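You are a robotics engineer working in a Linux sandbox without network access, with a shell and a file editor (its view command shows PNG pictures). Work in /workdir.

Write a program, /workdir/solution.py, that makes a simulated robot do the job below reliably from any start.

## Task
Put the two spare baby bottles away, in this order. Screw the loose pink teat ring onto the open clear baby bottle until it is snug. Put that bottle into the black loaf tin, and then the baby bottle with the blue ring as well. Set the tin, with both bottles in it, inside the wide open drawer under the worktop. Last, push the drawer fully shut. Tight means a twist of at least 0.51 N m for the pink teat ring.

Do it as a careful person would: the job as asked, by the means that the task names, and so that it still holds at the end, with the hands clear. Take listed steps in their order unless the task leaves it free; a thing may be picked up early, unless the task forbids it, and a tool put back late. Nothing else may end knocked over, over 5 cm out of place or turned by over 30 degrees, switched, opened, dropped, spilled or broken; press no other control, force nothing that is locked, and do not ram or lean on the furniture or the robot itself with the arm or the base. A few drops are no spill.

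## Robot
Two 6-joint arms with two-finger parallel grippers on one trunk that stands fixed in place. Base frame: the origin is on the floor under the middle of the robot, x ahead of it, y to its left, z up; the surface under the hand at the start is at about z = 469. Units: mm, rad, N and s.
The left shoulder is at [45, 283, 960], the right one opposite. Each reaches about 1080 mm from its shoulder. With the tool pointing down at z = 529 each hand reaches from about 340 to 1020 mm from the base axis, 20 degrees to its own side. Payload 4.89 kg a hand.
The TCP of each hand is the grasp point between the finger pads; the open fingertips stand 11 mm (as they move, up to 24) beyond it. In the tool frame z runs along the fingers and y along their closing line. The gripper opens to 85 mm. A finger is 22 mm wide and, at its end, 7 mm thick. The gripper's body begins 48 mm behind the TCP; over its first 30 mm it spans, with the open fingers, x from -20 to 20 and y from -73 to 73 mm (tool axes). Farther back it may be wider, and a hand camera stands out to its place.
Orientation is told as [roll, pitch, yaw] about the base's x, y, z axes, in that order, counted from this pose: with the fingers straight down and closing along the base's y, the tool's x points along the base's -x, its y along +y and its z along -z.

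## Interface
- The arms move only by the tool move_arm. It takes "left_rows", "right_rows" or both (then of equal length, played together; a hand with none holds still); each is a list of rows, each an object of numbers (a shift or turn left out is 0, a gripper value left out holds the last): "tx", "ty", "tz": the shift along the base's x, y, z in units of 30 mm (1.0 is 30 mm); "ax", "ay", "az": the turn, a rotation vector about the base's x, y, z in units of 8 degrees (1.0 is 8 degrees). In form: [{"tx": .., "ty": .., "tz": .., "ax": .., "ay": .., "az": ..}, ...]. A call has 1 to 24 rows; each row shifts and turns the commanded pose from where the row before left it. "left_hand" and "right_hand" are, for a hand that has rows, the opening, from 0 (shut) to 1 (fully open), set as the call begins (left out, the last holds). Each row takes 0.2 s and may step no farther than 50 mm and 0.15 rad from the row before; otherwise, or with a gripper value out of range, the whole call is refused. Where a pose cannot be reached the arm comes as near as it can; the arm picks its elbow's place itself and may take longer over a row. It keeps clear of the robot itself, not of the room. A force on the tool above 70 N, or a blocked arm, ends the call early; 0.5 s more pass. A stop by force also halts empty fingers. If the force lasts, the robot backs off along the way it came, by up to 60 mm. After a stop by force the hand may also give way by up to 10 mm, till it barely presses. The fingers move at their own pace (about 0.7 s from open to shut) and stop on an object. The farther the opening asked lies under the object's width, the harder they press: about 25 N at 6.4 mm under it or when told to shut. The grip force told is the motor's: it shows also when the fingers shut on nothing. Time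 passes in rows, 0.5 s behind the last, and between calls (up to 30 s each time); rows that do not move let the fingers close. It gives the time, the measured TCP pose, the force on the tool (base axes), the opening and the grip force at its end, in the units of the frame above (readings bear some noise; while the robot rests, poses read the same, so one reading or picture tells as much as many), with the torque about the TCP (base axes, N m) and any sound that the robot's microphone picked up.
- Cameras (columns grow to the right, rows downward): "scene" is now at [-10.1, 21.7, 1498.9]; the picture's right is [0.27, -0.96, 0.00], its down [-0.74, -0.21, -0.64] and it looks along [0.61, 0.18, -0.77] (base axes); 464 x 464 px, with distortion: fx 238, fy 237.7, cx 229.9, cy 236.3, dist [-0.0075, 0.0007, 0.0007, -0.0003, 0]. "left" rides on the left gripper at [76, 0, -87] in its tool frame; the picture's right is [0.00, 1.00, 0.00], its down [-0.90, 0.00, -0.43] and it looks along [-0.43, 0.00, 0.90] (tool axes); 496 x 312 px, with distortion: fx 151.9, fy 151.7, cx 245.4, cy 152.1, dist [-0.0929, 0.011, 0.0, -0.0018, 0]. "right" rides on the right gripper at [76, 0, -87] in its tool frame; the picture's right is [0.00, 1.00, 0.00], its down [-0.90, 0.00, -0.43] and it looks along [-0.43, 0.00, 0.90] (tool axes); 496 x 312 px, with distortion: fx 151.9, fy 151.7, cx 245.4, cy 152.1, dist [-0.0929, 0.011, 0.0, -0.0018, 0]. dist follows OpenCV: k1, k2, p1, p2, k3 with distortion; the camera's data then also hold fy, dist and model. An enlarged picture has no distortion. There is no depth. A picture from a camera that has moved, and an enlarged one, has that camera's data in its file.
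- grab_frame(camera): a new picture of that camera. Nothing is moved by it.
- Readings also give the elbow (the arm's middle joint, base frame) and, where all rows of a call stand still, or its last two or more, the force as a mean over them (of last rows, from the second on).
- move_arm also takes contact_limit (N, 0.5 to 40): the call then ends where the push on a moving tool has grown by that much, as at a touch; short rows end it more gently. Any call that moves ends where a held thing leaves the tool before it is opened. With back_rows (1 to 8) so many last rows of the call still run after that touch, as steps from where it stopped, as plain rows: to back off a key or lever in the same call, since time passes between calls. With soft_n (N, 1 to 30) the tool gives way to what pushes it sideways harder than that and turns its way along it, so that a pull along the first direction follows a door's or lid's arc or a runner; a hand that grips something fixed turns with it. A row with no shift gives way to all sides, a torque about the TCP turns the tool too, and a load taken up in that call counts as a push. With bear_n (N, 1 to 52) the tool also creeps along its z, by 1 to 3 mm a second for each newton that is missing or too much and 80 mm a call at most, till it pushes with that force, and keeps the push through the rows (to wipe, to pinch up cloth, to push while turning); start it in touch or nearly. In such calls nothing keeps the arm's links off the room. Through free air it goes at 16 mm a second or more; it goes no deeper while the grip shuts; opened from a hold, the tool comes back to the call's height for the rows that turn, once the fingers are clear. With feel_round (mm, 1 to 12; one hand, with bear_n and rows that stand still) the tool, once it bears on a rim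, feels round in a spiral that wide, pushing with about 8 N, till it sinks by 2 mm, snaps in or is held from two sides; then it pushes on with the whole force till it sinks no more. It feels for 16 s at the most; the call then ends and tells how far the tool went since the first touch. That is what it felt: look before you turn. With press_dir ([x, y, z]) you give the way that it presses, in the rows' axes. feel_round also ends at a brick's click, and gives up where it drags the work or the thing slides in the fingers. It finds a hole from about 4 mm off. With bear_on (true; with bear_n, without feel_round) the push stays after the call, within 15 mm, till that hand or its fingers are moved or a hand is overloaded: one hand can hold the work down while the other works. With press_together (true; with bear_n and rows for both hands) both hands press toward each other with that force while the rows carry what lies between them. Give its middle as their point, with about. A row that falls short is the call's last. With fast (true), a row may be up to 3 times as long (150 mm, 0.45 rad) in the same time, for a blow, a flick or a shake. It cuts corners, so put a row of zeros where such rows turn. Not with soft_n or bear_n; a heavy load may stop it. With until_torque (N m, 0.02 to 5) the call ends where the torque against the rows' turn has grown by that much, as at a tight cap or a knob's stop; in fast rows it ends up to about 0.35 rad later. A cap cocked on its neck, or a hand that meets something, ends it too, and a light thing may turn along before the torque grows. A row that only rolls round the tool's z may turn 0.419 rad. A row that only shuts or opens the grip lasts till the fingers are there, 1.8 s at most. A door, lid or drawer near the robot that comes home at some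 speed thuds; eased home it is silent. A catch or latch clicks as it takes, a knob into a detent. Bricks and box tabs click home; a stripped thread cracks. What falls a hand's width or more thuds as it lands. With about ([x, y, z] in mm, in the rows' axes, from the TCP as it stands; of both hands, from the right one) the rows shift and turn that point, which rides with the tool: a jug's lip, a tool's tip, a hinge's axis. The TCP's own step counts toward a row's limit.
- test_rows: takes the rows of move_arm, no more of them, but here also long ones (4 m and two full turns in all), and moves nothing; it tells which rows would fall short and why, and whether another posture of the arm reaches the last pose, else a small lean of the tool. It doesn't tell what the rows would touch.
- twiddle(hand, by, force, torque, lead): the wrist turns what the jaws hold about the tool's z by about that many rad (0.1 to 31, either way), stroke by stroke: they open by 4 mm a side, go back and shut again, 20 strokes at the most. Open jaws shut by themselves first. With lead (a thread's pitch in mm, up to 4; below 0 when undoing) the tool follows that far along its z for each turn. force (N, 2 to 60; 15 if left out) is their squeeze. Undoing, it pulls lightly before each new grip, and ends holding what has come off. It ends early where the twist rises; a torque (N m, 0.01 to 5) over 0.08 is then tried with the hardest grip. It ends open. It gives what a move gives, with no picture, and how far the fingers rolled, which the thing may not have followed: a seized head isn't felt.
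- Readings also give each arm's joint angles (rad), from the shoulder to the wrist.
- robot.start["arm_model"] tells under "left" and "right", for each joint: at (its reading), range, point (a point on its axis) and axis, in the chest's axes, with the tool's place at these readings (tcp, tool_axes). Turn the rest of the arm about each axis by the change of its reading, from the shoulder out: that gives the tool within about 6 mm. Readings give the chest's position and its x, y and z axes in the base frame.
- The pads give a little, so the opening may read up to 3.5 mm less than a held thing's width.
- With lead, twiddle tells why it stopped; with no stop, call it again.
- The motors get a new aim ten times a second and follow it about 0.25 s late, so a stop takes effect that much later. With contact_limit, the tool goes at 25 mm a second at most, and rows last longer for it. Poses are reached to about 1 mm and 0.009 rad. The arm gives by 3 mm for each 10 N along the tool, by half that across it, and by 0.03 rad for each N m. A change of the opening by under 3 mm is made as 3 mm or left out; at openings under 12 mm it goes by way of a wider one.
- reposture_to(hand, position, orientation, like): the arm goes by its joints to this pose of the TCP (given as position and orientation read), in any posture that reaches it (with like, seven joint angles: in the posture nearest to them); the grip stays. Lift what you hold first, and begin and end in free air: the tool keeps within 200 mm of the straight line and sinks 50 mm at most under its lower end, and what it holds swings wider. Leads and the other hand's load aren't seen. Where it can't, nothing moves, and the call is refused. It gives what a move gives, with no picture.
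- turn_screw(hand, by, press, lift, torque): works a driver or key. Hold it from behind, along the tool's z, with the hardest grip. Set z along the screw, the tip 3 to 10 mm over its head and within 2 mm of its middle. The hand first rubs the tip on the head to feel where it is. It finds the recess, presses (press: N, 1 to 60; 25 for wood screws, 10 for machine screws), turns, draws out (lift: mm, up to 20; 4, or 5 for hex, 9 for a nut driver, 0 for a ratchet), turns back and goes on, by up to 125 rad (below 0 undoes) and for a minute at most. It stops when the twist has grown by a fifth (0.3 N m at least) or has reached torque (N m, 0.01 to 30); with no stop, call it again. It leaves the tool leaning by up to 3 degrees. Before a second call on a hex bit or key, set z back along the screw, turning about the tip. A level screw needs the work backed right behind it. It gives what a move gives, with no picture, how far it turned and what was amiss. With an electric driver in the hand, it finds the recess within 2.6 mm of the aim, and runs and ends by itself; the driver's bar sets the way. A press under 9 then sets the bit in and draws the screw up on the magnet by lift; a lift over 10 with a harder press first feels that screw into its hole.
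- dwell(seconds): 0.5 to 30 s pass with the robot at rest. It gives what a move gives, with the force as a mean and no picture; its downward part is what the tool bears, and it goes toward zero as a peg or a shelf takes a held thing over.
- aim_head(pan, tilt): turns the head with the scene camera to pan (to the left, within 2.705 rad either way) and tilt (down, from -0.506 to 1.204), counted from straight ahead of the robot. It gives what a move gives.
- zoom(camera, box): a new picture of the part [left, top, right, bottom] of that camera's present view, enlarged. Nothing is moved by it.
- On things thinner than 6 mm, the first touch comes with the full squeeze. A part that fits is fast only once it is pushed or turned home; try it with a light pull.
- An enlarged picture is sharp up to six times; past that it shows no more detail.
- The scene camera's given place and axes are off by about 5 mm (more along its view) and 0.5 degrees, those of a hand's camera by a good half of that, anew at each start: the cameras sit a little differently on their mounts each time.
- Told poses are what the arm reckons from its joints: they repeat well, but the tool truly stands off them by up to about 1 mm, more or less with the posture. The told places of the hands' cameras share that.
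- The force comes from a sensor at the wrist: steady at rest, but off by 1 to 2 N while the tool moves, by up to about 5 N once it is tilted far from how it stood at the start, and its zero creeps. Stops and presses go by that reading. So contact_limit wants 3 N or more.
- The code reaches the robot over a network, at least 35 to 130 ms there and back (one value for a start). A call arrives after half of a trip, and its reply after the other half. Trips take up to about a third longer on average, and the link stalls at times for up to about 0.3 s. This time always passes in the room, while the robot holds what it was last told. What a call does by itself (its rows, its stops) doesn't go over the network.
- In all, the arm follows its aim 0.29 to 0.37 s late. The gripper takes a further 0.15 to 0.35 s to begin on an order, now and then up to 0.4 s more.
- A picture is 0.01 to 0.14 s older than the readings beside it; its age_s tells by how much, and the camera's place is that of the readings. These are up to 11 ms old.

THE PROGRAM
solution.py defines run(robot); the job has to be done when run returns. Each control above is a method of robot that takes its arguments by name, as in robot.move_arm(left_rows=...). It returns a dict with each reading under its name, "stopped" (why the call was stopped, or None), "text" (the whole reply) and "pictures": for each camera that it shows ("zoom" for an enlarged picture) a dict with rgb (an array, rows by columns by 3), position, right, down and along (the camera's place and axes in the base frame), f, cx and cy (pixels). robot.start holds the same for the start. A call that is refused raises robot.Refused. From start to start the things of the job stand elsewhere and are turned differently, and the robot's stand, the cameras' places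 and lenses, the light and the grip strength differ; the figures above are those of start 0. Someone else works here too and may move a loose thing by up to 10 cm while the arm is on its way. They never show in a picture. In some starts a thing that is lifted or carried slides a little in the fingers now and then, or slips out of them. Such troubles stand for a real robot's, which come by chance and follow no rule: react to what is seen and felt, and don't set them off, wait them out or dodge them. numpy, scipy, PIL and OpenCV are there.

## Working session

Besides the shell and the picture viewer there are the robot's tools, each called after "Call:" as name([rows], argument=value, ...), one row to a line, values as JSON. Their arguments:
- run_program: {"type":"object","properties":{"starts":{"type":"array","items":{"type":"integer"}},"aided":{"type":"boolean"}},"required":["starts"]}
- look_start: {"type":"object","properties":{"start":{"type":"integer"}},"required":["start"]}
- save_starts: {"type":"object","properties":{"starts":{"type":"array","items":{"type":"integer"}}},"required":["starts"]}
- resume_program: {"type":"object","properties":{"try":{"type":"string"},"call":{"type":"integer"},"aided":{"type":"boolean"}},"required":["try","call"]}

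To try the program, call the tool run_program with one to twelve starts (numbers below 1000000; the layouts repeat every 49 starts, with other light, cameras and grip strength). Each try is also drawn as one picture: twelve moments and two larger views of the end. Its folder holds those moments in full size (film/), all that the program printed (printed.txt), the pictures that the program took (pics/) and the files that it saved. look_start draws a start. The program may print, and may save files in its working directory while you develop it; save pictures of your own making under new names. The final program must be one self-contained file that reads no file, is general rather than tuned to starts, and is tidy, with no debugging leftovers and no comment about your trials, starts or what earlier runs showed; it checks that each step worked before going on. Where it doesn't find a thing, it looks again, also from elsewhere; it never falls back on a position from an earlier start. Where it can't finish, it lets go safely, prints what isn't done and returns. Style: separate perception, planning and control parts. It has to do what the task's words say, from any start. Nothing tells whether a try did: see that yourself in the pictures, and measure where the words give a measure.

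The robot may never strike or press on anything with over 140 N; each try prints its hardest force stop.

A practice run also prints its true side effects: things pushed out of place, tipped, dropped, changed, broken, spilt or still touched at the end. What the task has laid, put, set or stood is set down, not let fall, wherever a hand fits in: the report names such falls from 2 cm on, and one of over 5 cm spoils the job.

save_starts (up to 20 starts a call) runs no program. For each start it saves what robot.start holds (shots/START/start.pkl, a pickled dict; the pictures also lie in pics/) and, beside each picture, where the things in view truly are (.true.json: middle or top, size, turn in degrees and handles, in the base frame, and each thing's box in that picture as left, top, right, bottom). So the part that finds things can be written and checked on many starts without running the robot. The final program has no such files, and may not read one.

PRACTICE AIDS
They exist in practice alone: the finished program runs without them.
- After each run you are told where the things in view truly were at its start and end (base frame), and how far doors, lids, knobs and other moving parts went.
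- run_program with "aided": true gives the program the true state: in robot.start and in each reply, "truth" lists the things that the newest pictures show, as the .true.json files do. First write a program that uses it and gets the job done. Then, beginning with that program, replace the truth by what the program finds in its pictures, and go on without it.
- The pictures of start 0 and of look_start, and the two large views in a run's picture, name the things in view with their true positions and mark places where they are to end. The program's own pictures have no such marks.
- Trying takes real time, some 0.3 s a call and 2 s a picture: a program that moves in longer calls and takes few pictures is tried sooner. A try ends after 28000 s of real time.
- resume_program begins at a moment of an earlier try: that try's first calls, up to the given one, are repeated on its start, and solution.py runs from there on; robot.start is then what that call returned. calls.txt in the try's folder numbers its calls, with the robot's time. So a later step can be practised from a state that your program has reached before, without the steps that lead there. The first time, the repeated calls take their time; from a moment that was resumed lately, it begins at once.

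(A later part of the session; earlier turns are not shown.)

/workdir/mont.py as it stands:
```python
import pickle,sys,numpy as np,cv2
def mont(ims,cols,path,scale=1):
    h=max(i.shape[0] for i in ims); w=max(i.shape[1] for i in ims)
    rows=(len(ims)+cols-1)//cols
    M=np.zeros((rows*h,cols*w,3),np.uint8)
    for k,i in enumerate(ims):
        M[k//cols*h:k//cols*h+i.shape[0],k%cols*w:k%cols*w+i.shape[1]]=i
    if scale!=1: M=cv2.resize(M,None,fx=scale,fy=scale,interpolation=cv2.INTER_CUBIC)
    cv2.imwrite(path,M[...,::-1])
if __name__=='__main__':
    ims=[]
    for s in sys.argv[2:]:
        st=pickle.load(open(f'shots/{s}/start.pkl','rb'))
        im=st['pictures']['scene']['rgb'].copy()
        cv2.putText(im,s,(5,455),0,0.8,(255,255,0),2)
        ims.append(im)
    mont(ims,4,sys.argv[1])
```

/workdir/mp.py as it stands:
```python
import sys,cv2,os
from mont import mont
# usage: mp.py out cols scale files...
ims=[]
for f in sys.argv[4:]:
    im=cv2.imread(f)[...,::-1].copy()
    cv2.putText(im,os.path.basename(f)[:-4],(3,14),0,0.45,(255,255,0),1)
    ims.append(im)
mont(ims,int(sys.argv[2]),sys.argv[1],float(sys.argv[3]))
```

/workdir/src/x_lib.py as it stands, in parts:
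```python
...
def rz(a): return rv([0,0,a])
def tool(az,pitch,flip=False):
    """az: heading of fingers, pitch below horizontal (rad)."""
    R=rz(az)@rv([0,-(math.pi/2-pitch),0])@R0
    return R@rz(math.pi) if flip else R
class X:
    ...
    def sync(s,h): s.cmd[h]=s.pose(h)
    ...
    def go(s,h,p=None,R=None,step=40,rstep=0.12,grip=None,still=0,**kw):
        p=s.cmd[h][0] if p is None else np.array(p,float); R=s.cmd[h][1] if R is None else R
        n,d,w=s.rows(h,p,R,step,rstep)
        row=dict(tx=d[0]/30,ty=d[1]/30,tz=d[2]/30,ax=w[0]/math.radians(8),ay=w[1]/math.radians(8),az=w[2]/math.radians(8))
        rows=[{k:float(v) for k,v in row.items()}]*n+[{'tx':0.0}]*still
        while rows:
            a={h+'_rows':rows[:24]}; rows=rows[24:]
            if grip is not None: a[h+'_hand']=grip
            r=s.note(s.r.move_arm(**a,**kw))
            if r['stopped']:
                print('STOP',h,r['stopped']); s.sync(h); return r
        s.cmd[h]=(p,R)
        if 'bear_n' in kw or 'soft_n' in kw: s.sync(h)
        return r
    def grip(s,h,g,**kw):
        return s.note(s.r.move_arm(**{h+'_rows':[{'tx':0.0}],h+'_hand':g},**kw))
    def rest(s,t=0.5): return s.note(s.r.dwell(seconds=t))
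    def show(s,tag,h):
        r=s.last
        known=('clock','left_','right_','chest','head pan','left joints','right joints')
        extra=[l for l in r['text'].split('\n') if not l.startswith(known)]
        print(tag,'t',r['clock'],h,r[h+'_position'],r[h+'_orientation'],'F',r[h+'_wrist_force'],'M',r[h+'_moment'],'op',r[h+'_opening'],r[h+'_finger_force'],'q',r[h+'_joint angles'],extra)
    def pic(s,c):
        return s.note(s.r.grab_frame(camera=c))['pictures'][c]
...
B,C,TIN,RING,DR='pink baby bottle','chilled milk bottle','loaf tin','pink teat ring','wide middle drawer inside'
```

Call:
run_program(starts=[7], aided=true)

```text
start 7: the program ran to its end; ended at 132 s after 48 calls; force stops 0; side effects: baby bottle is still touched; picture: runs/008_start7/film.png
truly, at the start (base frame, mm): pink baby bottle middle [812.0, 196.0, 966.0], turned 172.0 degrees; chilled milk bottle middle [812.0, -38.0, 966.0], turned 55.0 degrees; loaf tin middle [1033.0, -33.0, 945.0], turned 107.0 degrees; wide middle drawer inside top [590.0, 230.0, 469.0], turned -90.0 degrees; wide middle drawer middle [523.0, 230.0, 519.0], slid to 420.0 (shut 0.0, open 420.0); blue teat ring middle [812.0, -38.0, 1037.0], turned 55.0 degrees; pink teat ring middle [820.0, 290.0, 935.0], turned -90.0 degrees
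truly, at the end (base frame, mm): pink baby bottle middle [809.0, 196.0, 966.0], turned 177.0 degrees; loaf tin top [1033.0, -33.0, 914.0], turned 107.0 degrees; chilled milk bottle middle [812.0, -38.0, 966.0], turned 55.0 degrees; loaf tin middle [1033.0, -33.0, 945.0], turned 107.0 degrees; wide middle drawer inside top [590.0, 230.0, 469.0], turned -90.0 degrees; wide middle drawer middle [523.0, 230.0, 519.0], slid to 420.0 (shut 0.0, open 420.0); pink teat ring middle [810.0, 196.0, 1037.0], turned 7.0 degrees; blue teat ring middle [812.0, -38.0, 1037.0], turned 55.0 degrees; wide top drawer middle [960.0, 230.0, 764.0], slid to 0.0 (shut 0.0, open 420.0); banana middle [1050.0, 288.0, 956.0]; banana middle [1055.0, 333.0, 1087.0]; wire fruit stand middle [1060.0, 365.0, 1106.0], turned -90.0 degrees
truly, parts that move: wide middle drawer slides from 0 (shut) to 420 (open) mm: 420 at the start, 420 to 420 on the way, 420 at the end; wide top drawer slides from 0 (shut) to 420 (open) mm: 0 at the start, 0 to 0 on the way, 0 at the end
ize': [60.0, 60.0, 112.0], 'yaw': 176.0, 'tilt': 0, 'foot_top_z': [910.0, 1022.0]}
over t 65.1 left [809.7, 196.1, 1060.2] [-0.001, 0.0, 0.0] F [0.3, 0.1, 0.5] M [-0.01, 0.05, 0.0] op 52.1 42.7 q [0.119, 0.717, 0.0, 0.796, 1.515, 1.569, 0.117] []
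{'name': 'pink teat ring', 'centre': [809.0, 196.0, 1063.0], 'size': [52.0, 51.0, 51.0], 'yaw': -90.0, 'tilt': 0, 'foot_top_z': [1037.0, 1089.0]} {'name': 'pink baby bottle', 'centre': [810.0, 197.0, 966.0], 'size': [60.0, 60.0, 112.0], 'yaw': 176.0, 'tilt': 0, 'foot_top_z': [910.0, 1022.0]}
STOP left stopped in row 19 (left hand): the force on the tool changed by as much as was asked; the commanded pose now lies on the row's line, as far along as the tool got
seat t 69.9 left [810.0, 196.2, 1037.0] [0.0, 0.0, 0.0] F [0.5, -0.2, 1.5] M [0.0, -0.04, 0.01] op 52.1 43.3 q [0.119, 0.717, 0.0, 0.857, 1.574, 1.571, 0.117] ["stopped in row 19 (left hand): the force on the tool changed by as much as was asked; the commanded pose now lies on the row's line, as far along as the tool got"]
seat t 71.0 left [810.0, 196.2, 1037.0] [0.0, 0.0, 0.0] F [0.4, -0.6, 1.0] M [0.03, -0.06, 0.0] op 52.1 42.9 q [0.117, 0.717, 0.0, 0.857, 1.574, 1.571, 0.117] []
seat t 71.0 right [808.6, 195.0, 969.8] [-0.009, -1.047, 0.616] F [-2.3, 0.5, -1.2] M [-0.02, -0.23, -0.09] op 57.7 42.9 q [0.532, 0.988, 0.0, 1.087, 3.121, 1.508, -0.042] []
{'name': 'pink teat ring', 'centre': [810.0, 197.0, 1040.0], 'size': [52.0, 51.0, 51.0], 'yaw': -90.0, 'tilt': 0, 'foot_top_z': [1014.0, 1065.0]} {'name': 'pink baby bottle', 'centre': [810.0, 197.0, 966.0], 'size': [60.0, 60.0, 112.0], 'yaw': 176.0, 'tilt': 0, 'foot_top_z': [910.0, 1022.0]}
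tw t 131.6 left [810.6, 196.1, 1034.4] [-0.017, 0.005, -0.51] F [2.0, 0.6, -0.1] M [-0.03, 0.04, 0.05] op 84.8 0.0 q [0.113, 0.724, 0.0, 0.846, 1.56, 1.557, -0.394] ['fingers rolled: 4.485', 'strokes: 4', 'stopped: the twist at the wrist rose to the torque asked for']
tw t 131.6 right [808.4, 194.8, 969.9] [-0.007, -1.051, 0.614] F [-3.2, 0.4, -1.4] M [0.01, -0.32, -0.23] op 57.1 41.3 q [0.534, 0.988, 0.0, 1.089, 3.128, 1.508, -0.04] ['fingers rolled: 4.485', 'strokes: 4', 'stopped: the twist at the wrist rose to the torque asked for']
{'name': 'pink teat ring', 'centre': [810.0, 196.0, 1037.0], 'size': [52.0, 51.0, 51.0], 'yaw': 7.0, 'tilt': 0, 'foot_top_z': [1011.0, 1063.0]} {'name': 'pink baby bottle', 'centre': [809.0, 196.0, 966.0], 'size': [60.0, 60.0, 112.0], 'yaw': 177.0, 'tilt': 0, 'foot_top_z': [910.0, 1022.0]}
```

```bash
cd /workdir; grep -v STOP runs/008_start7/printed.txt | head -26 | sed 's/ q \[[^]]*\]//' | cut -c1-170; F=($(ls runs/008_start7/pics/*.png | grep -v 000_)); python3 mp.py view/a.png 3 1 ${F[@]:1:9}
```

```text
pre t 6.3 left [800.2, 399.9, 944.9] [0.0, 0.0, 0.0] F [-0.5, 0.4, 0.8] M [-0.06, -0.08, 0.01] op 85.1 0.0 []
touch t 10.6 left [800.0, 399.9, 920.8] [0.0, 0.0, 0.0] F [-0.2, 0.1, 1.3] M [0.01, -0.01, 0.01] op 85.1 0.1 ["stopped in row 18 (left hand): the force on the tool change
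touch rest t 11.7 left [800.0, 399.9, 920.9] [0.0, 0.0, 0.0] F [-0.2, 0.1, 0.6] M [-0.01, -0.03, 0.02] op 85.1 0.0 []
pre t 13.4 left [800.2, 399.9, 944.5] [0.0, 0.0, 0.0] F [0.1, 0.5, 0.4] M [-0.06, 0.01, 0.0] op 68.3 0.0 []
touch t 16.9 left [799.9, 399.9, 926.9] [0.0, 0.0, 0.0] F [0.1, 0.0, 1.9] M [0.01, 0.01, 0.01] op 68.3 0.3 ["stopped in row 14 (left hand): the force on the tool changed 
touch rest t 18.0 left [799.9, 399.9, 926.9] [0.0, 0.0, 0.0] F [0.2, -0.1, 1.4] M [0.01, 0.03, 0.01] op 68.3 0.0 []
pre t 19.8 left [799.9, 399.8, 944.9] [0.0, 0.0, 0.0] F [-0.3, 0.2, 0.1] M [-0.03, -0.05, -0.01] op 52.4 0.2 []
touch t 22.8 left [800.0, 399.8, 930.4] [0.0, 0.0, 0.0] F [-0.3, 0.3, 1.4] M [-0.04, -0.01, 0.02] op 52.4 0.1 ["stopped in row 12 (left hand): the force on the tool chang
touch rest t 23.9 left [800.0, 399.8, 930.5] [0.0, 0.0, 0.0] F [0.1, 0.1, 0.8] M [-0.01, 0.02, 0.01] op 52.4 0.1 []
pre t 25.7 left [799.9, 399.7, 945.0] [0.0, 0.0, 0.0] F [-0.2, 0.2, -0.1] M [-0.03, -0.02, -0.01] op 25.2 0.0 []
touch t 28.2 left [800.4, 400.1, 933.9] [0.0, 0.0, 0.0] F [-0.5, 0.5, 1.7] M [-0.05, -0.04, 0.01] op 25.2 0.1 ["stopped in row 10 (left hand): the force on the tool chang
touch rest t 29.3 left [800.4, 400.1, 933.9] [0.0, 0.0, 0.0] F [-0.6, 0.4, 1.3] M [-0.05, -0.08, 0.01] op 25.2 0.0 []
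pre t 31.1 left [799.4, 399.9, 945.0] [0.0, 0.0, 0.0] F [-0.5, 0.5, -0.4] M [-0.07, -0.07, -0.01] op 0.0 31.1 []
touch t 33.8 left [799.7, 400.0, 933.8] [0.0, 0.0, 0.0] F [-0.2, 0.1, 1.5] M [-0.02, -0.01, 0.01] op 0.0 31.1 ["stopped in row 10 (left hand): the force on the tool chang
touch rest t 34.9 left [799.7, 400.0, 933.8] [0.0, 0.0, 0.0] F [0.1, 0.0, 0.9] M [0.0, 0.01, 0.01] op 0.0 30.6 []
at ring t 43.7 left [820.7, 290.2, 932.6] [-0.001, 0.0, 0.0] F [-0.3, 0.6, 0.8] M [-0.09, -0.03, 0.01] op 72.5 0.0 []
ring gripped t 45.9 left [820.3, 290.1, 932.8] [0.0, 0.0, 0.0] F [-0.1, 0.3, 0.8] M [-0.04, -0.01, 0.0] op 52.1 42.7 []
ring gripped t 47.0 left [820.3, 290.1, 932.8] [0.0, 0.0, 0.0] F [0.0, -0.1, 0.6] M [0.0, -0.01, 0.0] op 52.1 42.7 []
ring up t 50.1 left [820.2, 290.0, 1075.5] [-0.001, 0.0, 0.0] F [-0.4, -0.1, -0.4] M [0.01, -0.06, -0.01] op 52.1 42.6 []
{'name': 'pink teat ring', 'centre': [820.0, 290.0, 1078.0], 'size': [52.0, 51.0, 51.0], 'yaw': -90.0, 'tilt': 0, 'foot_top_z': [1053.0, 1104.0]}
at bottle t 58.9 right [808.8, 194.7, 969.7] [-0.003, -1.047, 0.611] F [-1.8, 0.0, -1.3] M [0.03, -0.23, -0.13] op 85.1 0.0 []
held t 62.2 right [808.8, 194.6, 969.9] [-0.003, -1.047, 0.612] F [-1.9, 0.1, -1.4] M [0.02, -0.24, -0.15] op 57.7 42.6 []
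{'name': 'pink baby bottle', 'centre': [810.0, 196.0, 966.0], 'size': [60.0, 60.0, 112.0], 'yaw': 176.0, 'tilt': 0, 'foot_top_z': [910.0, 1022.0]}
over t 65.1 left [809.7, 196.1, 1060.2] [-0.001, 0.0, 0.0] F [0.3, 0.1, 0.5] M [-0.01, 0.05, 0.0] op 52.1 42.7 []
{'name': 'pink teat ring', 'centre': [809.0, 196.0, 1063.0], 'size': [52.0, 51.0, 51.0], 'yaw': -90.0, 'tilt': 0, 'foot_top_z': [1037.0, 1089.0]} {'name': 'pink baby bott
seat t 69.9 left [810.0, 196.2, 1037.0] [0.0, 0.0, 0.0] F [0.5, -0.2, 1.5] M [0.0, -0.04, 0.01] op 52.1 43.3 ["stopped in row 19 (left hand): the force on the tool change
```

View /workdir/view/a.png

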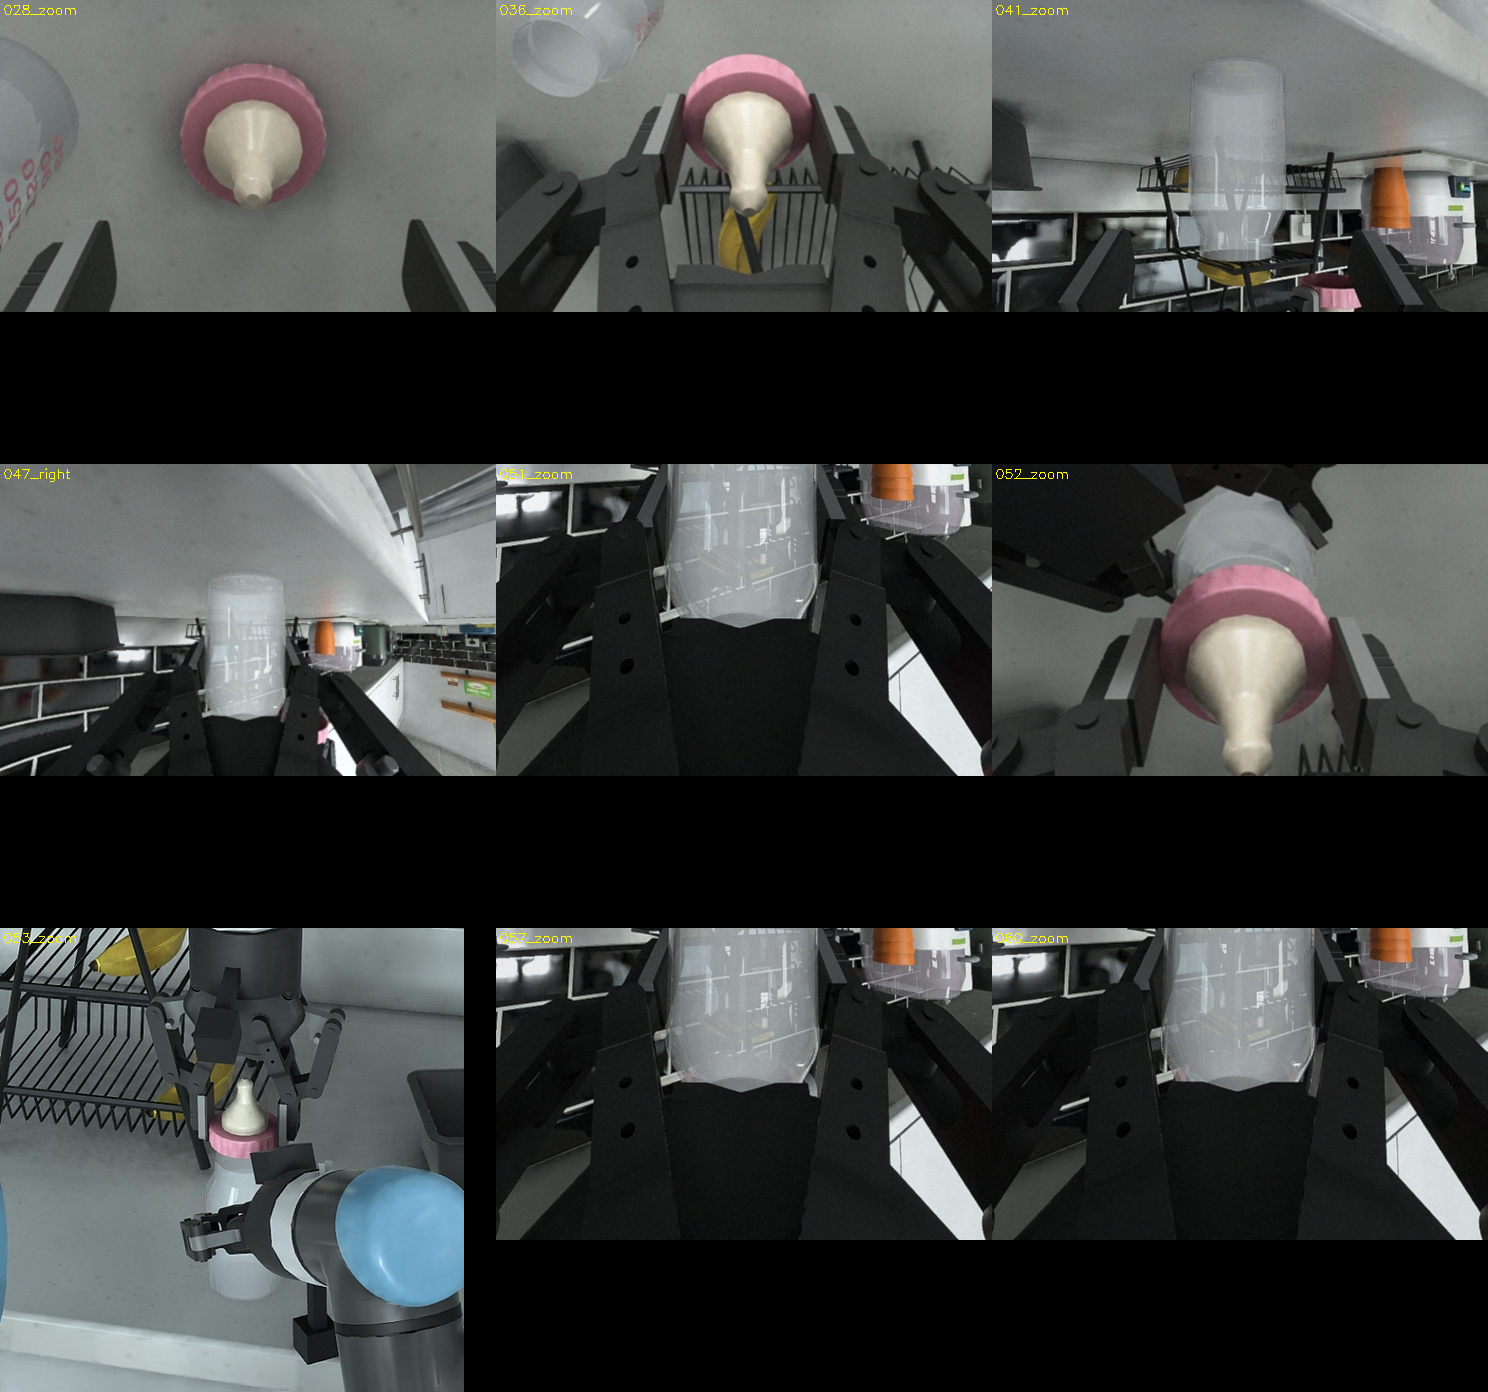

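```bash
cd /workdir
sed -n 28,48p runs/008_start7/calls.txt | tr '\n' ';'
cat > src/e3.py <<'E'
def run(robot):
    x=X(robot); D=math.radians
    x.rest(); x.sync('left'); x.sync('right')
    p,R=x.cmd['left']; R=tool(0,D(90))
    # unwind first (reverse turn) to have travel
    tot=0
    x.go('left',p,rz(2.6)@R,rstep=0.14); r=x.rest(); x.show('back','left'); R=x.cmd['left'][1]
    x.go('left',p+[0,0,-5],step=1,contact_limit=4); x.rest(); x.sync('left'); x.show('down','left');p=x.cmd['left'][0]
    for k in range(60):
        st=0.3 if abs(x.last['left_moment'][2])<0.12 else 0.04
        if x.last['left_joint angles'][6]<-2.6:
            x.grip('left',0.75); R=rz(2.5)@R; x.go('left',p,R,rstep=0.14); x.grip('left',0.0); print('regrip')
        R=rz(-st)@R; p=p-[0,0,st*3/6.283]; tot+=st
        x.go('left',p,R,rstep=0.14); r=x.rest(1.0); 
        print(round(tot,2),r['left_position'],r['left_orientation'],r['left_wrist_force'],r['left_moment'],r['right_moment'],r['left_opening'],[l for l in r['text'].split('\n') if 'sound' in l or 'hear' in l])
        if k%4==0 or abs(r['left_moment'][2])>0.3:
            x.pic('left'); print('   ',x.T[RING]['centre'],x.T[RING]['yaw'],x.T[RING]['tilt'],x.T[B]['yaw'])
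E
cat src/x_lib.py src/e3.py > solution.py
```

```text
28 50.1 s dwell;29 50.2 s zoom;30 53.2 s move_arm;31 54.6 s move_arm;32 55.7 s dwell;33 55.8 s zoom;34 57.8 s move_arm;35 58.9 s dwell;36 61.1 s move_arm;37 62.2 s dwell;38 62.3 s grab_frame;39 64.0 s move_arm;40 65.1 s dwell;41 65.2 s zoom;42 65.3 s zoom;43 65.5 s zoom;44 69.9 s move_arm;45 71.0 s dwell;46 71.1 s zoom;47 131.6 s twiddle;48 131.7 s zoom;
```

Call:
resume_program(try="runs/008_start7", call=46, aided=true)

```text
start 7: the program ran to its end; ended at 255 s after 177 calls; force stops 0; side effects: baby bottle is still touched; baby bottle/cap is still touched; picture: runs/009_start7/film.png
truly, at the start (base frame, mm): pink baby bottle middle [812.0, 196.0, 966.0], turned 172.0 degrees; chilled milk bottle middle [812.0, -38.0, 966.0], turned 55.0 degrees; loaf tin middle [1033.0, -33.0, 945.0], turned 107.0 degrees; wide middle drawer inside top [590.0, 230.0, 469.0], turned -90.0 degrees; wide middle drawer middle [523.0, 230.0, 519.0], slid to 420.0 (shut 0.0, open 420.0); blue teat ring middle [812.0, -38.0, 1037.0], turned 55.0 degrees; pink teat ring middle [820.0, 290.0, 935.0], turned -90.0 degrees
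truly, at the end (base frame, mm): pink baby bottle middle [808.0, 196.0, 967.0], turned 176.0 degrees; loaf tin top [1033.0, -33.0, 914.0], turned 107.0 degrees; chilled milk bottle middle [812.0, -38.0, 966.0], turned 55.0 degrees; loaf tin middle [1033.0, -33.0, 945.0], turned 107.0 degrees; wide middle drawer inside top [590.0, 230.0, 469.0], turned -90.0 degrees; wide middle drawer middle [523.0, 230.0, 519.0], slid to 420.0 (shut 0.0, open 420.0); pink teat ring middle [810.0, 197.0, 1037.0], turned -1.0 degrees; blue teat ring middle [812.0, -38.0, 1037.0], turned 55.0 degrees; banana middle [1050.0, 288.0, 956.0]; wide top drawer middle [960.0, 230.0, 764.0], slid to 0.0 (shut 0.0, open 420.0); banana middle [1055.0, 333.0, 1087.0]; wire fruit stand middle [1060.0, 365.0, 1106.0], turned -90.0 degrees
truly, parts that move: wide middle drawer slides from 0 (shut) to 420 (open) mm: 420 at the start, 420 to 420 on the way, 420 at the end; wide top drawer slides from 0 (shut) to 420 (open) mm: 0 at the start, 0 to 0 on the way, 0 at the end
.7] [-0.012, 0.0, -0.558] [1.4, -4.3, 0.2] [-0.09, -0.04, 1.64] [-0.25, -0.28, -1.81] 51.5 []
    [809.0, 197.0, 1037.0] -1.0 1 175.0
5.74 [809.8, 195.7, 1037.5] [-0.007, -0.002, -0.604] [0.3, -3.7, 1.1] [-0.12, 0.06, 1.52] [-0.12, -0.32, -1.67] 52.1 []
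    [810.0, 196.0, 1037.0] -1.0 1 176.0
5.78 [810.2, 195.3, 1037.5] [-0.009, 0.0, -0.653] [1.9, -3.8, 0.3] [-0.15, 0.09, 1.23] [-0.08, -0.31, -1.35] 52.1 []
    [810.0, 196.0, 1037.0] 0.0 1 176.0
5.82 [810.4, 195.1, 1037.6] [-0.009, 0.0, -0.693] [1.6, -4.1, 1.0] [-0.24, -0.02, 1.22] [-0.1, -0.36, -1.31] 52.1 []
    [809.0, 197.0, 1037.0] 0.0 1 176.0
5.86 [810.8, 194.4, 1037.6] [-0.009, 0.002, -0.735] [2.2, -4.4, 1.4] [-0.22, 0.04, 1.12] [-0.13, -0.38, -1.26] 52.1 []
    [809.0, 197.0, 1037.0] 0.0 1 176.0
5.9 [810.3, 194.7, 1037.7] [-0.009, -0.002, -0.782] [3.5, -4.9, 1.2] [-0.22, 0.0, 0.96] [-0.18, -0.39, -1.11] 52.1 []
    [808.0, 197.0, 1037.0] 0.0 1 177.0
5.94 [810.3, 194.9, 1037.5] [-0.011, -0.002, -0.831] [1.8, -4.4, 1.3] [-0.05, 0.01, 0.76] [-0.19, -0.33, -0.89] 51.5 []
    [809.0, 197.0, 1037.0] 1.0 1 177.0
5.98 [810.3, 194.7, 1037.6] [-0.011, -0.002, -0.86] [1.5, -3.7, 1.0] [-0.06, 0.01, 0.92] [-0.19, -0.33, -1.07] 51.2 []
    [809.0, 197.0, 1037.0] 0.0 1 177.0
6.02 [810.3, 194.6, 1037.6] [-0.009, 0.002, -0.892] [1.0, -4.0, 1.5] [-0.13, 0.04, 1.31] [-0.15, -0.25, -1.51] 51.2 []
    [810.0, 196.0, 1037.0] -1.0 1 176.0
6.06 [810.0, 194.9, 1037.6] [-0.011, 0.0, -0.921] [0.8, -4.1, 1.3] [0.02, 0.05, 1.52] [-0.2, -0.25, -1.68] 50.7 []
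    [810.0, 196.0, 1037.0] -1.0 1 175.0
6.1 [809.9, 195.2, 1037.6] [-0.012, -0.002, -0.958] [0.1, -4.2, 1.4] [0.01, -0.01, 1.76] [-0.27, -0.24, -1.99] 51.2 []
    [810.0, 196.0, 1037.0] -2.0 1 175.0
6.14 [810.0, 195.3, 1037.5] [-0.01, -0.002, -0.99] [-0.8, -4.0, 1.3] [-0.11, 0.09, 1.97] [-0.24, -0.16, -2.16] 51.5 []
    [811.0, 196.0, 1037.0] -2.0 1 174.0
6.18 [809.7, 196.3, 1037.6] [-0.011, 0.005, -1.04] [-1.4, -1.9, 1.0] [-0.02, 0.11, 1.54] [-0.05, -0.15, -1.75] 52.1 []
    [811.0, 195.0, 1037.0] -1.0 1 175.0
6.22 [809.8, 195.6, 1037.5] [-0.007, 0.002, -1.093] [-0.3, -2.8, 1.6] [0.05, 0.11, 1.25] [-0.12, -0.16, -1.42] 52.1 []
    [810.0, 196.0, 1037.0] -1.0 1 176.0
6.26 [809.7, 195.1, 1037.5] [-0.009, 0.0, -1.133] [0.1, -3.4, 0.4] [0.01, 0.04, 1.21] [-0.2, -0.2, -1.45] 52.1 []
    [810.0, 196.0, 1037.0] -1.0 1 176.0
6.3 [810.1, 195.0, 1037.6] [-0.011, -0.003, -1.169] [0.1, -4.7, 0.9] [-0.08, 0.0, 1.17] [-0.29, -0.21, -1.41] 52.1 []
    [810.0, 197.0, 1037.0] -1.0 1 176.0
```

```bash
cd /workdir; head -62 runs/009_start7/printed.txt | cut -c1-150; grep -n -i "crack\|sound\|hear" runs/009_start7/printed.txt | head
```

```text
back t 77.9 left [809.3, 195.1, 1037.7] [0.004, -0.003, 2.602] F [-4.5, 0.1, 3.2] M [-0.16, 0.17, -0.77] op 51.2 38.6 q [0.119, 0.717, 0.0, 0.853, 1.5
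STOP left stopped in row 5 (left hand): the force on the tool changed by as much as was asked; the commanded pose now lies on the row's line, as far a
down t 80.5 left [809.8, 195.9, 1037.8] [0.005, -0.002, 2.611] F [-3.1, -1.6, 0.3] M [-0.1, 0.03, -0.3] op 51.2 39.0 q [0.117, 0.719, 0.0, 0.852, 1.56
0.04 [809.4, 195.6, 1037.6] [0.002, 0.0, 2.573] [-1.0, -0.1, 1.4] [-0.3, 0.38, 0.0] [0.26, -0.49, -0.18] 51.2 []
    [810.0, 195.0, 1040.0] -83.0 0 -178.0
0.34 [809.4, 195.6, 1037.4] [-0.002, 0.005, 2.272] [-0.1, 0.4, 1.3] [-0.05, 0.14, 0.02] [-0.02, -0.16, -0.25] 51.2 []
0.64 [809.7, 195.8, 1037.2] [0.0, 0.002, 1.974] [-3.2, -2.5, -2.9] [0.15, -0.28, -0.02] [-0.28, 0.25, -0.09] 51.2 []
0.94 [809.4, 195.8, 1037.3] [-0.001, 0.005, 1.67] [-1.9, -0.8, -2.7] [0.02, -0.18, -0.03] [-0.24, 0.07, -0.16] 51.2 []
1.24 [809.9, 195.8, 1037.1] [-0.004, 0.005, 1.368] [-0.9, -0.3, -3.1] [-0.07, 0.11, 0.0] [-0.05, -0.09, -0.16] 51.2 []
    [810.0, 195.0, 1039.0] -152.0 0 -179.0
1.54 [810.2, 195.8, 1036.6] [-0.005, 0.004, 1.068] [2.4, 0.7, -0.5] [-0.1, 0.31, 0.02] [0.21, -0.62, -0.13] 51.2 []
1.84 [810.4, 195.7, 1037.1] [-0.005, 0.005, 0.768] [-1.2, -0.3, -3.8] [-0.03, -0.24, 0.04] [-0.13, 0.07, -0.21] 51.2 []
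2.14 [810.8, 195.9, 1036.4] [-0.011, 0.005, 0.466] [1.9, 0.3, -1.9] [-0.36, 0.2, -0.04] [0.4, -0.55, -0.13] 51.2 []
2.44 [810.8, 195.9, 1036.1] [-0.012, 0.002, 0.166] [2.5, -0.6, -1.5] [-0.54, 0.28, -0.05] [0.45, -0.56, -0.1] 51.2 []
    [810.0, 196.0, 1039.0] 139.0 1 -179.0
2.74 [810.6, 195.8, 1036.2] [-0.014, 0.002, -0.134] [-0.3, -3.1, -5.2] [-0.16, -0.09, 0.01] [-0.17, -0.18, -0.21] 51.2 []
3.04 [810.6, 195.7, 1036.0] [-0.012, 0.002, -0.436] [-0.1, -3.4, -4.8] [-0.27, 0.0, 0.02] [-0.18, -0.21, -0.23] 51.2 []
3.34 [810.0, 195.0, 1036.0] [-0.012, -0.004, -0.738] [-0.8, -5.2, -5.2] [0.04, -0.33, 0.02] [-0.33, 0.11, -0.24] 51.2 []
3.64 [810.2, 194.8, 1035.7] [-0.012, -0.003, -1.037] [0.7, -2.6, -1.8] [-0.11, -0.07, 0.01] [-0.14, -0.23, -0.25] 51.2 []
    [810.0, 196.0, 1039.0] 70.0 1 -180.0
3.94 [809.9, 194.8, 1035.7] [-0.011, -0.002, -1.337] [1.2, -2.9, -2.3] [0.01, -0.09, 0.01] [-0.16, -0.25, -0.24] 51.2 []
4.24 [809.8, 195.1, 1035.5] [-0.009, -0.005, -1.635] [-0.5, -3.6, -4.0] [0.13, -0.25, 0.01] [-0.4, 0.12, -0.14] 51.2 []
4.54 [809.9, 195.2, 1035.7] [-0.005, -0.006, -1.92] [0.6, -3.4, -4.0] [-0.11, 0.14, 0.48] [-0.05, -0.39, -0.58] 51.2 []
    [810.0, 197.0, 1039.0] 19.0 1 179.0
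4.58 [809.9, 195.2, 1035.6] [-0.005, -0.002, -1.955] [-0.5, -4.2, -4.0] [-0.14, 0.09, 0.6] [-0.08, -0.23, -0.76] 51.2 []
    [811.0, 197.0, 1039.0] 17.0 1 179.0
4.62 [809.9, 195.6, 1035.7] [-0.005, -0.002, -1.993] [-0.4, -3.9, -3.7] [-0.19, 0.09, 0.68] [-0.05, -0.28, -0.81] 51.2 []
    [811.0, 197.0, 1038.0] 15.0 1 179.0
4.66 [809.7, 195.7, 1036.0] [-0.004, -0.007, -2.033] [0.1, -3.5, -4.6] [-0.07, -0.1, 0.77] [-0.13, -0.13, -0.8] 51.2 []
    [810.0, 197.0, 1039.0] 13.0 1 179.0
4.7 [809.8, 195.2, 1035.9] [-0.004, -0.002, -2.068] [-0.2, -2.8, -4.0] [-0.22, 0.02, 0.83] [-0.09, -0.24, -0.98] 51.2 []
    [811.0, 196.0, 1039.0] 11.0 1 179.0
4.74 [809.8, 195.4, 1036.0] [-0.003, -0.003, -2.107] [0.0, -3.0, -4.2] [-0.28, 0.05, 0.92] [-0.1, -0.2, -1.08] 51.2 []
    [811.0, 197.0, 1039.0] 9.0 1 178.0
4.78 [809.6, 195.4, 1036.2] [-0.002, -0.002, -2.148] [1.0, -3.7, -4.8] [-0.18, 0.1, 0.95] [-0.07, -0.3, -1.13] 51.2 []
    [810.0, 197.0, 1039.0] 6.0 1 178.0
4.82 [810.0, 195.4, 1035.8] [-0.005, -0.004, -2.181] [-0.3, -4.0, -3.8] [-0.17, -0.08, 0.97] [-0.07, -0.16, -1.14] 51.2 []
    [811.0, 196.0, 1038.0] 4.0 1 178.0
4.86 [810.1, 195.3, 1035.9] [-0.003, -0.005, -2.227] [0.1, -4.0, -3.3] [-0.17, 0.05, 0.97] [-0.13, -0.12, -1.12] 51.2 []
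    [811.0, 197.0, 1038.0] 2.0 1 178.0
4.9 [810.0, 195.3, 1035.9] [-0.002, -0.007, -2.253] [-0.3, -4.2, -3.9] [-0.1, 0.07, 1.43] [-0.23, -0.16, -1.63] 51.2 []
    [811.0, 197.0, 1038.0] 0.0 1 177.0
4.94 [809.6, 195.3, 1036.3] [-0.002, 0.0, -2.281] [0.5, -4.8, -4.3] [-0.06, 0.07, 1.62] [-0.22, -0.24, -1.91] 51.2 []
    [810.0, 196.0, 1039.0] 0.0 1 176.0
4.98 [810.3, 195.5, 1036.3] [-0.005, 0.002, -2.327] [0.8, -2.3, -3.7] [-0.16, -0.05, 1.48] [-0.12, -0.2, -1.65] 51.5 []
    [810.0, 196.0, 1039.0] 0.0 1 176.0
5.02 [810.6, 195.7, 1035.7] [-0.005, 0.001, -2.375] [2.4, -1.0, -3.8] [0.01, 0.01, 1.35] [-0.06, -0.31, -1.51] 52.1 []
    [810.0, 195.0, 1038.0] 0.0 1 176.0
5.06 [810.5, 196.2, 1035.9] [-0.003, 0.003, -2.417] [3.5, -0.7, -3.7] [-0.04, -0.03, 1.26] [-0.07, -0.37, -1.46] 52.1 []
    [809.0, 195.0, 1039.0] 0.0 1 177.0
5.1 [810.3, 195.8, 1036.1] [-0.002, 0.005, -2.459] [2.2, -1.4, -3.7] [0.03, -0.14, 1.19] [-0.09, -0.33, -1.4] 52.1 []
    [809.0, 195.0, 1039.0] 0.0 1 177.0
5.14 [810.5, 195.8, 1036.4] [-0.002, 0.003, -2.508] [3.0, -1.3, -4.6] [0.01, -0.07, 1.07] [0.0, -0.38, -1.22] 52.1 []
    [809.0, 195.0, 1039.0] 0.0 1 177.0
5.18 [811.0, 195.6, 1036.0] [-0.002, 0.003, -2.543] [1.6, -1.0, -3.6] [-0.02, -0.04, 0.97] [-0.04, -0.31, -1.14] 52.1 []
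    [810.0, 195.0, 1038.0] 1.0 1 177.0
5.22 [810.5, 195.8, 1036.5] [0.0, 0.005, -2.594] [1.4, -2.1, -3.8] [0.02, -0.09, 0.7] [-0.07, -0.24, -0.89] 51.5 []
    [810.0, 196.0, 1039.0] 1.0 1 178.0
5.26 [810.5, 195.4, 1036.2] [0.002, 0.004, -2.634] [-0.1, -2.3, -3.3] [-0.08, 0.05, 0.75] [-0.04, -0.21, -0.91] 51.2 []
    [810.0, 196.0, 1038.0] 1.0 1 177.0
5.3 [810.7, 195.8, 1036.2] [-0.002, 0.005, -2.667] [0.2, -3.2, -2.7] [-0.14, -0.1, 0.94] [-0.06, -0.26, -1.17] 50.7 []
    [810.0, 196.0, 1038.0] 1.0 1 177.0
```

```bash
cd /workdir
cat > src/e4.py <<'E'
def run(robot):
    x=X(robot); D=math.radians
    x.rest(); x.sync('left'); x.sync('right')
    p,R=x.cmd['left']; R=tool(0,D(90)); p=np.array([809.8,196.2,1052])
    for o in (8,6,5,4,3.2,2.5,2,1.5,1):
        for a in (D(35),D(125),D(215),D(305)):
            q=p+o*np.array([math.cos(a),math.sin(a),0])
            x.go('left',q,R); r=x.go('left',q-[0,0,22],step=1.5,contact_limit=4); r=x.rest(); x.sync('left'); x.pic('left')
            print('off',o,round(math.degrees(a)),r['left_position'],r['left_wrist_force'],r['left_moment'],r['left_opening'],x.T[RING]['centre'],x.T[RING]['tilt'],x.T[B]['centre'])
            if r['left_position'][2]<1039:
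                print('seated'); x.go('left',x.cmd['left'][0]+[0,0,15],step=1.5,contact_limit=6); x.show('pull','left'); x.rest(); x.sync('left')
                if x.last['left_position'][2]<1045: return
            else: x.go('left',x.cmd['left'][0]*[1,1,0]+[0,0,1052])
E
cat src/x_lib.py src/e4.py > solution.py; sed -i "s/print('STOP',h,r\['stopped'\]); s.sync/VERB and print('STOP',h,r['stopped'][:90]); s.sync/; s/^EX,EY/VERB=False\nEX,EY/" src/x_lib.py;  cat src/x_lib.py src/e4.py > solution.py
```

```text
(no output)
```

Call:
resume_program(try="runs/008_start7", call=40, aided=true)

```text
start 7: the program ran to its end; ended at 274 s after 182 calls; force stops 0; side effects: baby bottle is still touched; baby bottle/cap is still touched; picture: runs/010_start7/film.png
truly, at the start (base frame, mm): pink baby bottle middle [812.0, 196.0, 966.0], turned 172.0 degrees; chilled milk bottle middle [812.0, -38.0, 966.0], turned 55.0 degrees; loaf tin middle [1033.0, -33.0, 945.0], turned 107.0 degrees; wide middle drawer inside top [590.0, 230.0, 469.0], turned -90.0 degrees; wide middle drawer middle [523.0, 230.0, 519.0], slid to 420.0 (shut 0.0, open 420.0); blue teat ring middle [812.0, -38.0, 1037.0], turned 55.0 degrees; pink teat ring middle [820.0, 290.0, 935.0], turned -90.0 degrees
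truly, at the end (base frame, mm): pink baby bottle middle [809.0, 196.0, 968.0], turned 178.0 degrees; loaf tin top [1033.0, -33.0, 914.0], turned 107.0 degrees; chilled milk bottle middle [812.0, -38.0, 966.0], turned 55.0 degrees; loaf tin middle [1033.0, -33.0, 945.0], turned 107.0 degrees; wide middle drawer inside top [590.0, 230.0, 469.0], turned -90.0 degrees; wide middle drawer middle [523.0, 230.0, 519.0], slid to 420.0 (shut 0.0, open 420.0); pink teat ring middle [809.0, 196.0, 1042.0], turned -90.0 degrees; blue teat ring middle [812.0, -38.0, 1037.0], turned 55.0 degrees; banana middle [1050.0, 288.0, 956.0]; wide top drawer middle [960.0, 230.0, 764.0], slid to 0.0 (shut 0.0, open 420.0); banana middle [1055.0, 333.0, 1087.0]; wire fruit stand middle [1060.0, 365.0, 1106.0], turned -90.0 degrees
truly, parts that move: wide middle drawer slides from 0 (shut) to 420 (open) mm: 420 at the start, 420 to 420 on the way, 420 at the end; wide top drawer slides from 0 (shut) to 420 (open) mm: 0 at the start, 0 to 0 on the way, 0 at the end
01, 0.01] 52.1 [811.0, 197.0, 1040.0] 1 [810.0, 197.0, 966.0]
seated
pull t 202.2 left [811.0, 196.3, 1052.0] [0.002, 0.0, 0.0] F [-0.5, 0.7, 0.2] M [-0.1, -0.07, 0.0] op 52.1 42.1 q [0.119, 0.721, 0.0, 0.813, 1.534, 1.573, 0.119] []
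off 2 125 [808.8, 197.7, 1045.0] [0.7, 0.0, 1.1] [0.0, 0.08, 0.01] 52.1 [809.0, 198.0, 1048.0] 0 [810.0, 197.0, 966.0]
off 2 215 [808.3, 195.4, 1045.0] [0.0, 0.0, 1.7] [0.0, -0.02, 0.01] 52.1 [808.0, 196.0, 1048.0] 0 [810.0, 197.0, 966.0]
off 2 305 [810.7, 195.0, 1037.0] [-0.1, 2.7, 0.7] [0.09, 0.03, -0.01] 52.1 [811.0, 195.0, 1040.0] 0 [810.0, 195.0, 966.0]
seated
pull t 221.8 left [810.6, 194.4, 1052.2] [-0.005, -0.002, 0.0] F [-0.3, 0.1, 0.1] M [-0.01, -0.05, -0.01] op 52.1 42.7 q [0.119, 0.719, 0.0, 0.817, 1.538, 1.566, 0.119] []
off 1.5 35 [811.3, 197.1, 1045.0] [-0.1, 0.2, 1.2] [-0.04, -0.02, 0.0] 52.1 [811.0, 197.0, 1048.0] 1 [810.0, 196.0, 966.0]
off 1.5 125 [809.0, 197.8, 1045.2] [-0.1, 0.7, 1.9] [-0.1, -0.05, 0.0] 52.1 [809.0, 198.0, 1048.0] 0 [810.0, 196.0, 966.0]
off 1.5 215 [808.5, 195.5, 1044.9] [0.2, 0.1, 1.4] [-0.01, 0.02, 0.01] 52.1 [808.0, 196.0, 1048.0] 0 [810.0, 196.0, 966.0]
off 1.5 305 [810.5, 195.3, 1037.2] [-0.5, 0.7, 0.9] [-0.08, -0.01, 0.0] 52.1 [810.0, 196.0, 1040.0] 0 [810.0, 196.0, 966.0]
seated
pull t 246.9 left [811.0, 194.6, 1052.1] [0.002, 0.002, 0.0] F [-0.1, 0.0, 0.1] M [-0.01, -0.02, -0.01] op 52.1 42.7 q [0.12, 0.723, 0.0, 0.808, 1.531, 1.573, 0.12] []
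off 1 35 [810.1, 196.8, 1037.1] [0.2, -1.5, 1.5] [-0.07, -0.02, -0.01] 52.1 [810.0, 197.0, 1040.0] 0 [810.0, 197.0, 966.0]
seated
pull t 256.0 left [810.4, 197.1, 1052.5] [0.002, 0.002, 0.001] F [0.3, 0.4, 0.1] M [-0.05, 0.05, -0.02] op 52.1 42.7 q [0.117, 0.719, 0.0, 0.813, 1.532, 1.573, 0.117] []
off 1 125 [809.6, 196.3, 1037.2] [0.7, 0.0, 1.4] [-0.05, 0.05, 0.0] 52.1 [809.0, 197.0, 1040.0] 0 [809.0, 197.0, 966.0]
seated
pull t 265.2 left [809.3, 196.7, 1052.3] [0.002, 0.002, 0.001] F [0.4, 0.3, 0.3] M [-0.05, 0.06, -0.01] op 52.1 42.8 q [0.119, 0.716, 0.0, 0.819, 1.534, 1.573, 0.117] []
off 1 215 [808.8, 196.3, 1037.6] [0.6, -0.9, -0.9] [0.22, -0.07, 0.03] 52.1 [809.0, 197.0, 1040.0] 0 [809.0, 196.0, 966.0]
seated
pull t 273.1 left [809.2, 196.0, 1039.9] [-0.007, -0.002, 0.0] F [0.0, -0.4, 0.3] M [0.06, -0.01, 0.0] op 52.1 42.7 q [0.117, 0.712, 0.0, 0.859, 1.573, 1.564, 0.117] ["stopped in row 5 (left hand): the force on the tool changed by as much as was asked; the commanded pose now lies on the row's line, as far along as the tool got"]
```

```bash
cd /workdir; grep -E "^off|seated" runs/010_start7/printed.txt | cut -c1-110 | head -34
```

```text
off 8 35 [816.1, 200.5, 1044.9] [0.4, 0.3, 1.2] [-0.06, 0.06, 0.02] 52.1 [816.0, 201.0, 1048.0] 0 [810.0, 196.
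off 8 125 [805.7, 203.5, 1044.7] [0.0, 0.5, 1.1] [-0.07, 0.0, 0.01] 52.1 [805.0, 204.0, 1048.0] 0 [810.0, 196.
off 8 215 [803.0, 191.3, 1044.9] [-0.2, -0.1, 1.1] [0.0, -0.03, 0.01] 52.1 [803.0, 192.0, 1048.0] 0 [810.0, 19
off 8 305 [814.7, 189.7, 1044.9] [0.0, -0.3, 1.1] [0.03, 0.0, 0.02] 52.1 [814.0, 190.0, 1048.0] 0 [810.0, 196.
off 6 35 [814.5, 199.1, 1044.9] [0.4, 0.1, 1.1] [-0.02, 0.05, 0.02] 52.1 [814.0, 200.0, 1048.0] 0 [810.0, 196.
off 6 125 [806.1, 201.6, 1045.0] [0.3, 0.2, 0.5] [-0.05, 0.04, 0.01] 52.1 [806.0, 202.0, 1048.0] 0 [810.0, 196
off 6 215 [805.2, 192.5, 1045.0] [0.7, -0.1, 0.6] [0.0, 0.1, 0.01] 52.1 [805.0, 193.0, 1048.0] 0 [810.0, 196.0
off 6 305 [813.0, 191.7, 1044.9] [-0.1, 0.0, 1.6] [-0.02, -0.01, 0.02] 52.1 [813.0, 192.0, 1048.0] 0 [810.0, 1
off 5 35 [814.1, 198.8, 1044.9] [0.0, 0.2, 1.1] [-0.03, -0.01, 0.01] 52.1 [814.0, 199.0, 1048.0] 0 [810.0, 196
off 5 125 [807.4, 200.7, 1044.7] [0.3, -0.1, 0.9] [0.0, 0.04, 0.02] 52.1 [807.0, 201.0, 1048.0] 0 [810.0, 196.
off 5 215 [805.8, 193.1, 1044.9] [0.0, 0.0, 1.2] [-0.01, -0.02, 0.01] 52.1 [806.0, 193.0, 1048.0] 0 [810.0, 19
off 5 305 [811.8, 192.2, 1044.9] [0.2, 0.4, 0.7] [-0.05, 0.04, 0.0] 52.1 [812.0, 193.0, 1048.0] 0 [810.0, 196.
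off 4 35 [813.4, 198.4, 1044.9] [0.3, 0.1, 1.1] [-0.03, 0.03, 0.01] 52.1 [813.0, 199.0, 1048.0] 0 [810.0, 196.
off 4 125 [808.0, 199.4, 1044.9] [0.4, 0.0, 0.4] [0.0, 0.06, 0.01] 52.1 [808.0, 200.0, 1048.0] 0 [810.0, 196.0
off 4 215 [806.2, 193.9, 1044.9] [0.0, -0.3, 1.5] [0.03, -0.01, 0.01] 52.1 [806.0, 194.0, 1048.0] 0 [810.0, 19
off 4 305 [811.5, 193.4, 1044.9] [0.5, 0.4, 1.7] [-0.05, 0.05, 0.0] 52.1 [811.0, 194.0, 1048.0] 0 [810.0, 196.
off 3.2 35 [812.6, 197.7, 1044.8] [-0.1, -0.5, 0.9] [0.07, -0.01, 0.0] 52.1 [812.0, 198.0, 1048.0] 0 [810.0, 1
off 3.2 125 [808.5, 198.7, 1044.8] [0.2, 0.0, 0.9] [0.01, 0.01, 0.01] 52.1 [808.0, 199.0, 1048.0] 0 [810.0, 19
off 3.2 215 [807.2, 194.5, 1044.7] [-0.2, -0.4, 1.9] [0.02, -0.07, 0.01] 52.1 [807.0, 195.0, 1047.0] 0 [810.0,
off 3.2 305 [811.5, 193.7, 1045.1] [0.3, 0.8, 1.0] [-0.12, 0.03, 0.0] 52.1 [811.0, 194.0, 1048.0] 0 [810.0, 19
off 2.5 35 [811.8, 197.0, 1044.7] [-0.1, 0.1, 1.1] [-0.02, -0.01, 0.02] 52.1 [812.0, 197.0, 1048.0] 0 [810.0, 
off 2.5 125 [808.8, 198.4, 1044.7] [0.5, -0.3, 1.3] [0.04, 0.06, 0.01] 52.1 [808.0, 199.0, 1048.0] 0 [810.0, 1
off 2.5 215 [807.1, 195.3, 1044.8] [-0.3, 0.4, 0.9] [-0.07, -0.04, 0.0] 52.1 [807.0, 195.0, 1048.0] 0 [810.0, 
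off 2.5 305 [811.7, 194.3, 1045.0] [-0.6, -0.1, 1.0] [0.02, -0.11, 0.0] 52.1 [811.0, 195.0, 1048.0] 0 [810.0, 
off 2 35 [811.0, 196.4, 1037.0] [0.0, 0.0, 1.3] [-0.07, 0.01, 0.01] 52.1 [811.0, 197.0, 1040.0] 1 [810.0, 197.
seated
off 2 125 [808.8, 197.7, 1045.0] [0.7, 0.0, 1.1] [0.0, 0.08, 0.01] 52.1 [809.0, 198.0, 1048.0] 0 [810.0, 197.0
off 2 215 [808.3, 195.4, 1045.0] [0.0, 0.0, 1.7] [0.0, -0.02, 0.01] 52.1 [808.0, 196.0, 1048.0] 0 [810.0, 197.
off 2 305 [810.7, 195.0, 1037.0] [-0.1, 2.7, 0.7] [0.09, 0.03, -0.01] 52.1 [811.0, 195.0, 1040.0] 0 [810.0, 19
seated
off 1.5 35 [811.3, 197.1, 1045.0] [-0.1, 0.2, 1.2] [-0.04, -0.02, 0.0] 52.1 [811.0, 197.0, 1048.0] 1 [810.0, 1
off 1.5 125 [809.0, 197.8, 1045.2] [-0.1, 0.7, 1.9] [-0.1, -0.05, 0.0] 52.1 [809.0, 198.0, 1048.0] 0 [810.0, 1
off 1.5 215 [808.5, 195.5, 1044.9] [0.2, 0.1, 1.4] [-0.01, 0.02, 0.01] 52.1 [808.0, 196.0, 1048.0] 0 [810.0, 1
off 1.5 305 [810.5, 195.3, 1037.2] [-0.5, 0.7, 0.9] [-0.08, -0.01, 0.0] 52.1 [810.0, 196.0, 1040.0] 0 [810.0, 
```

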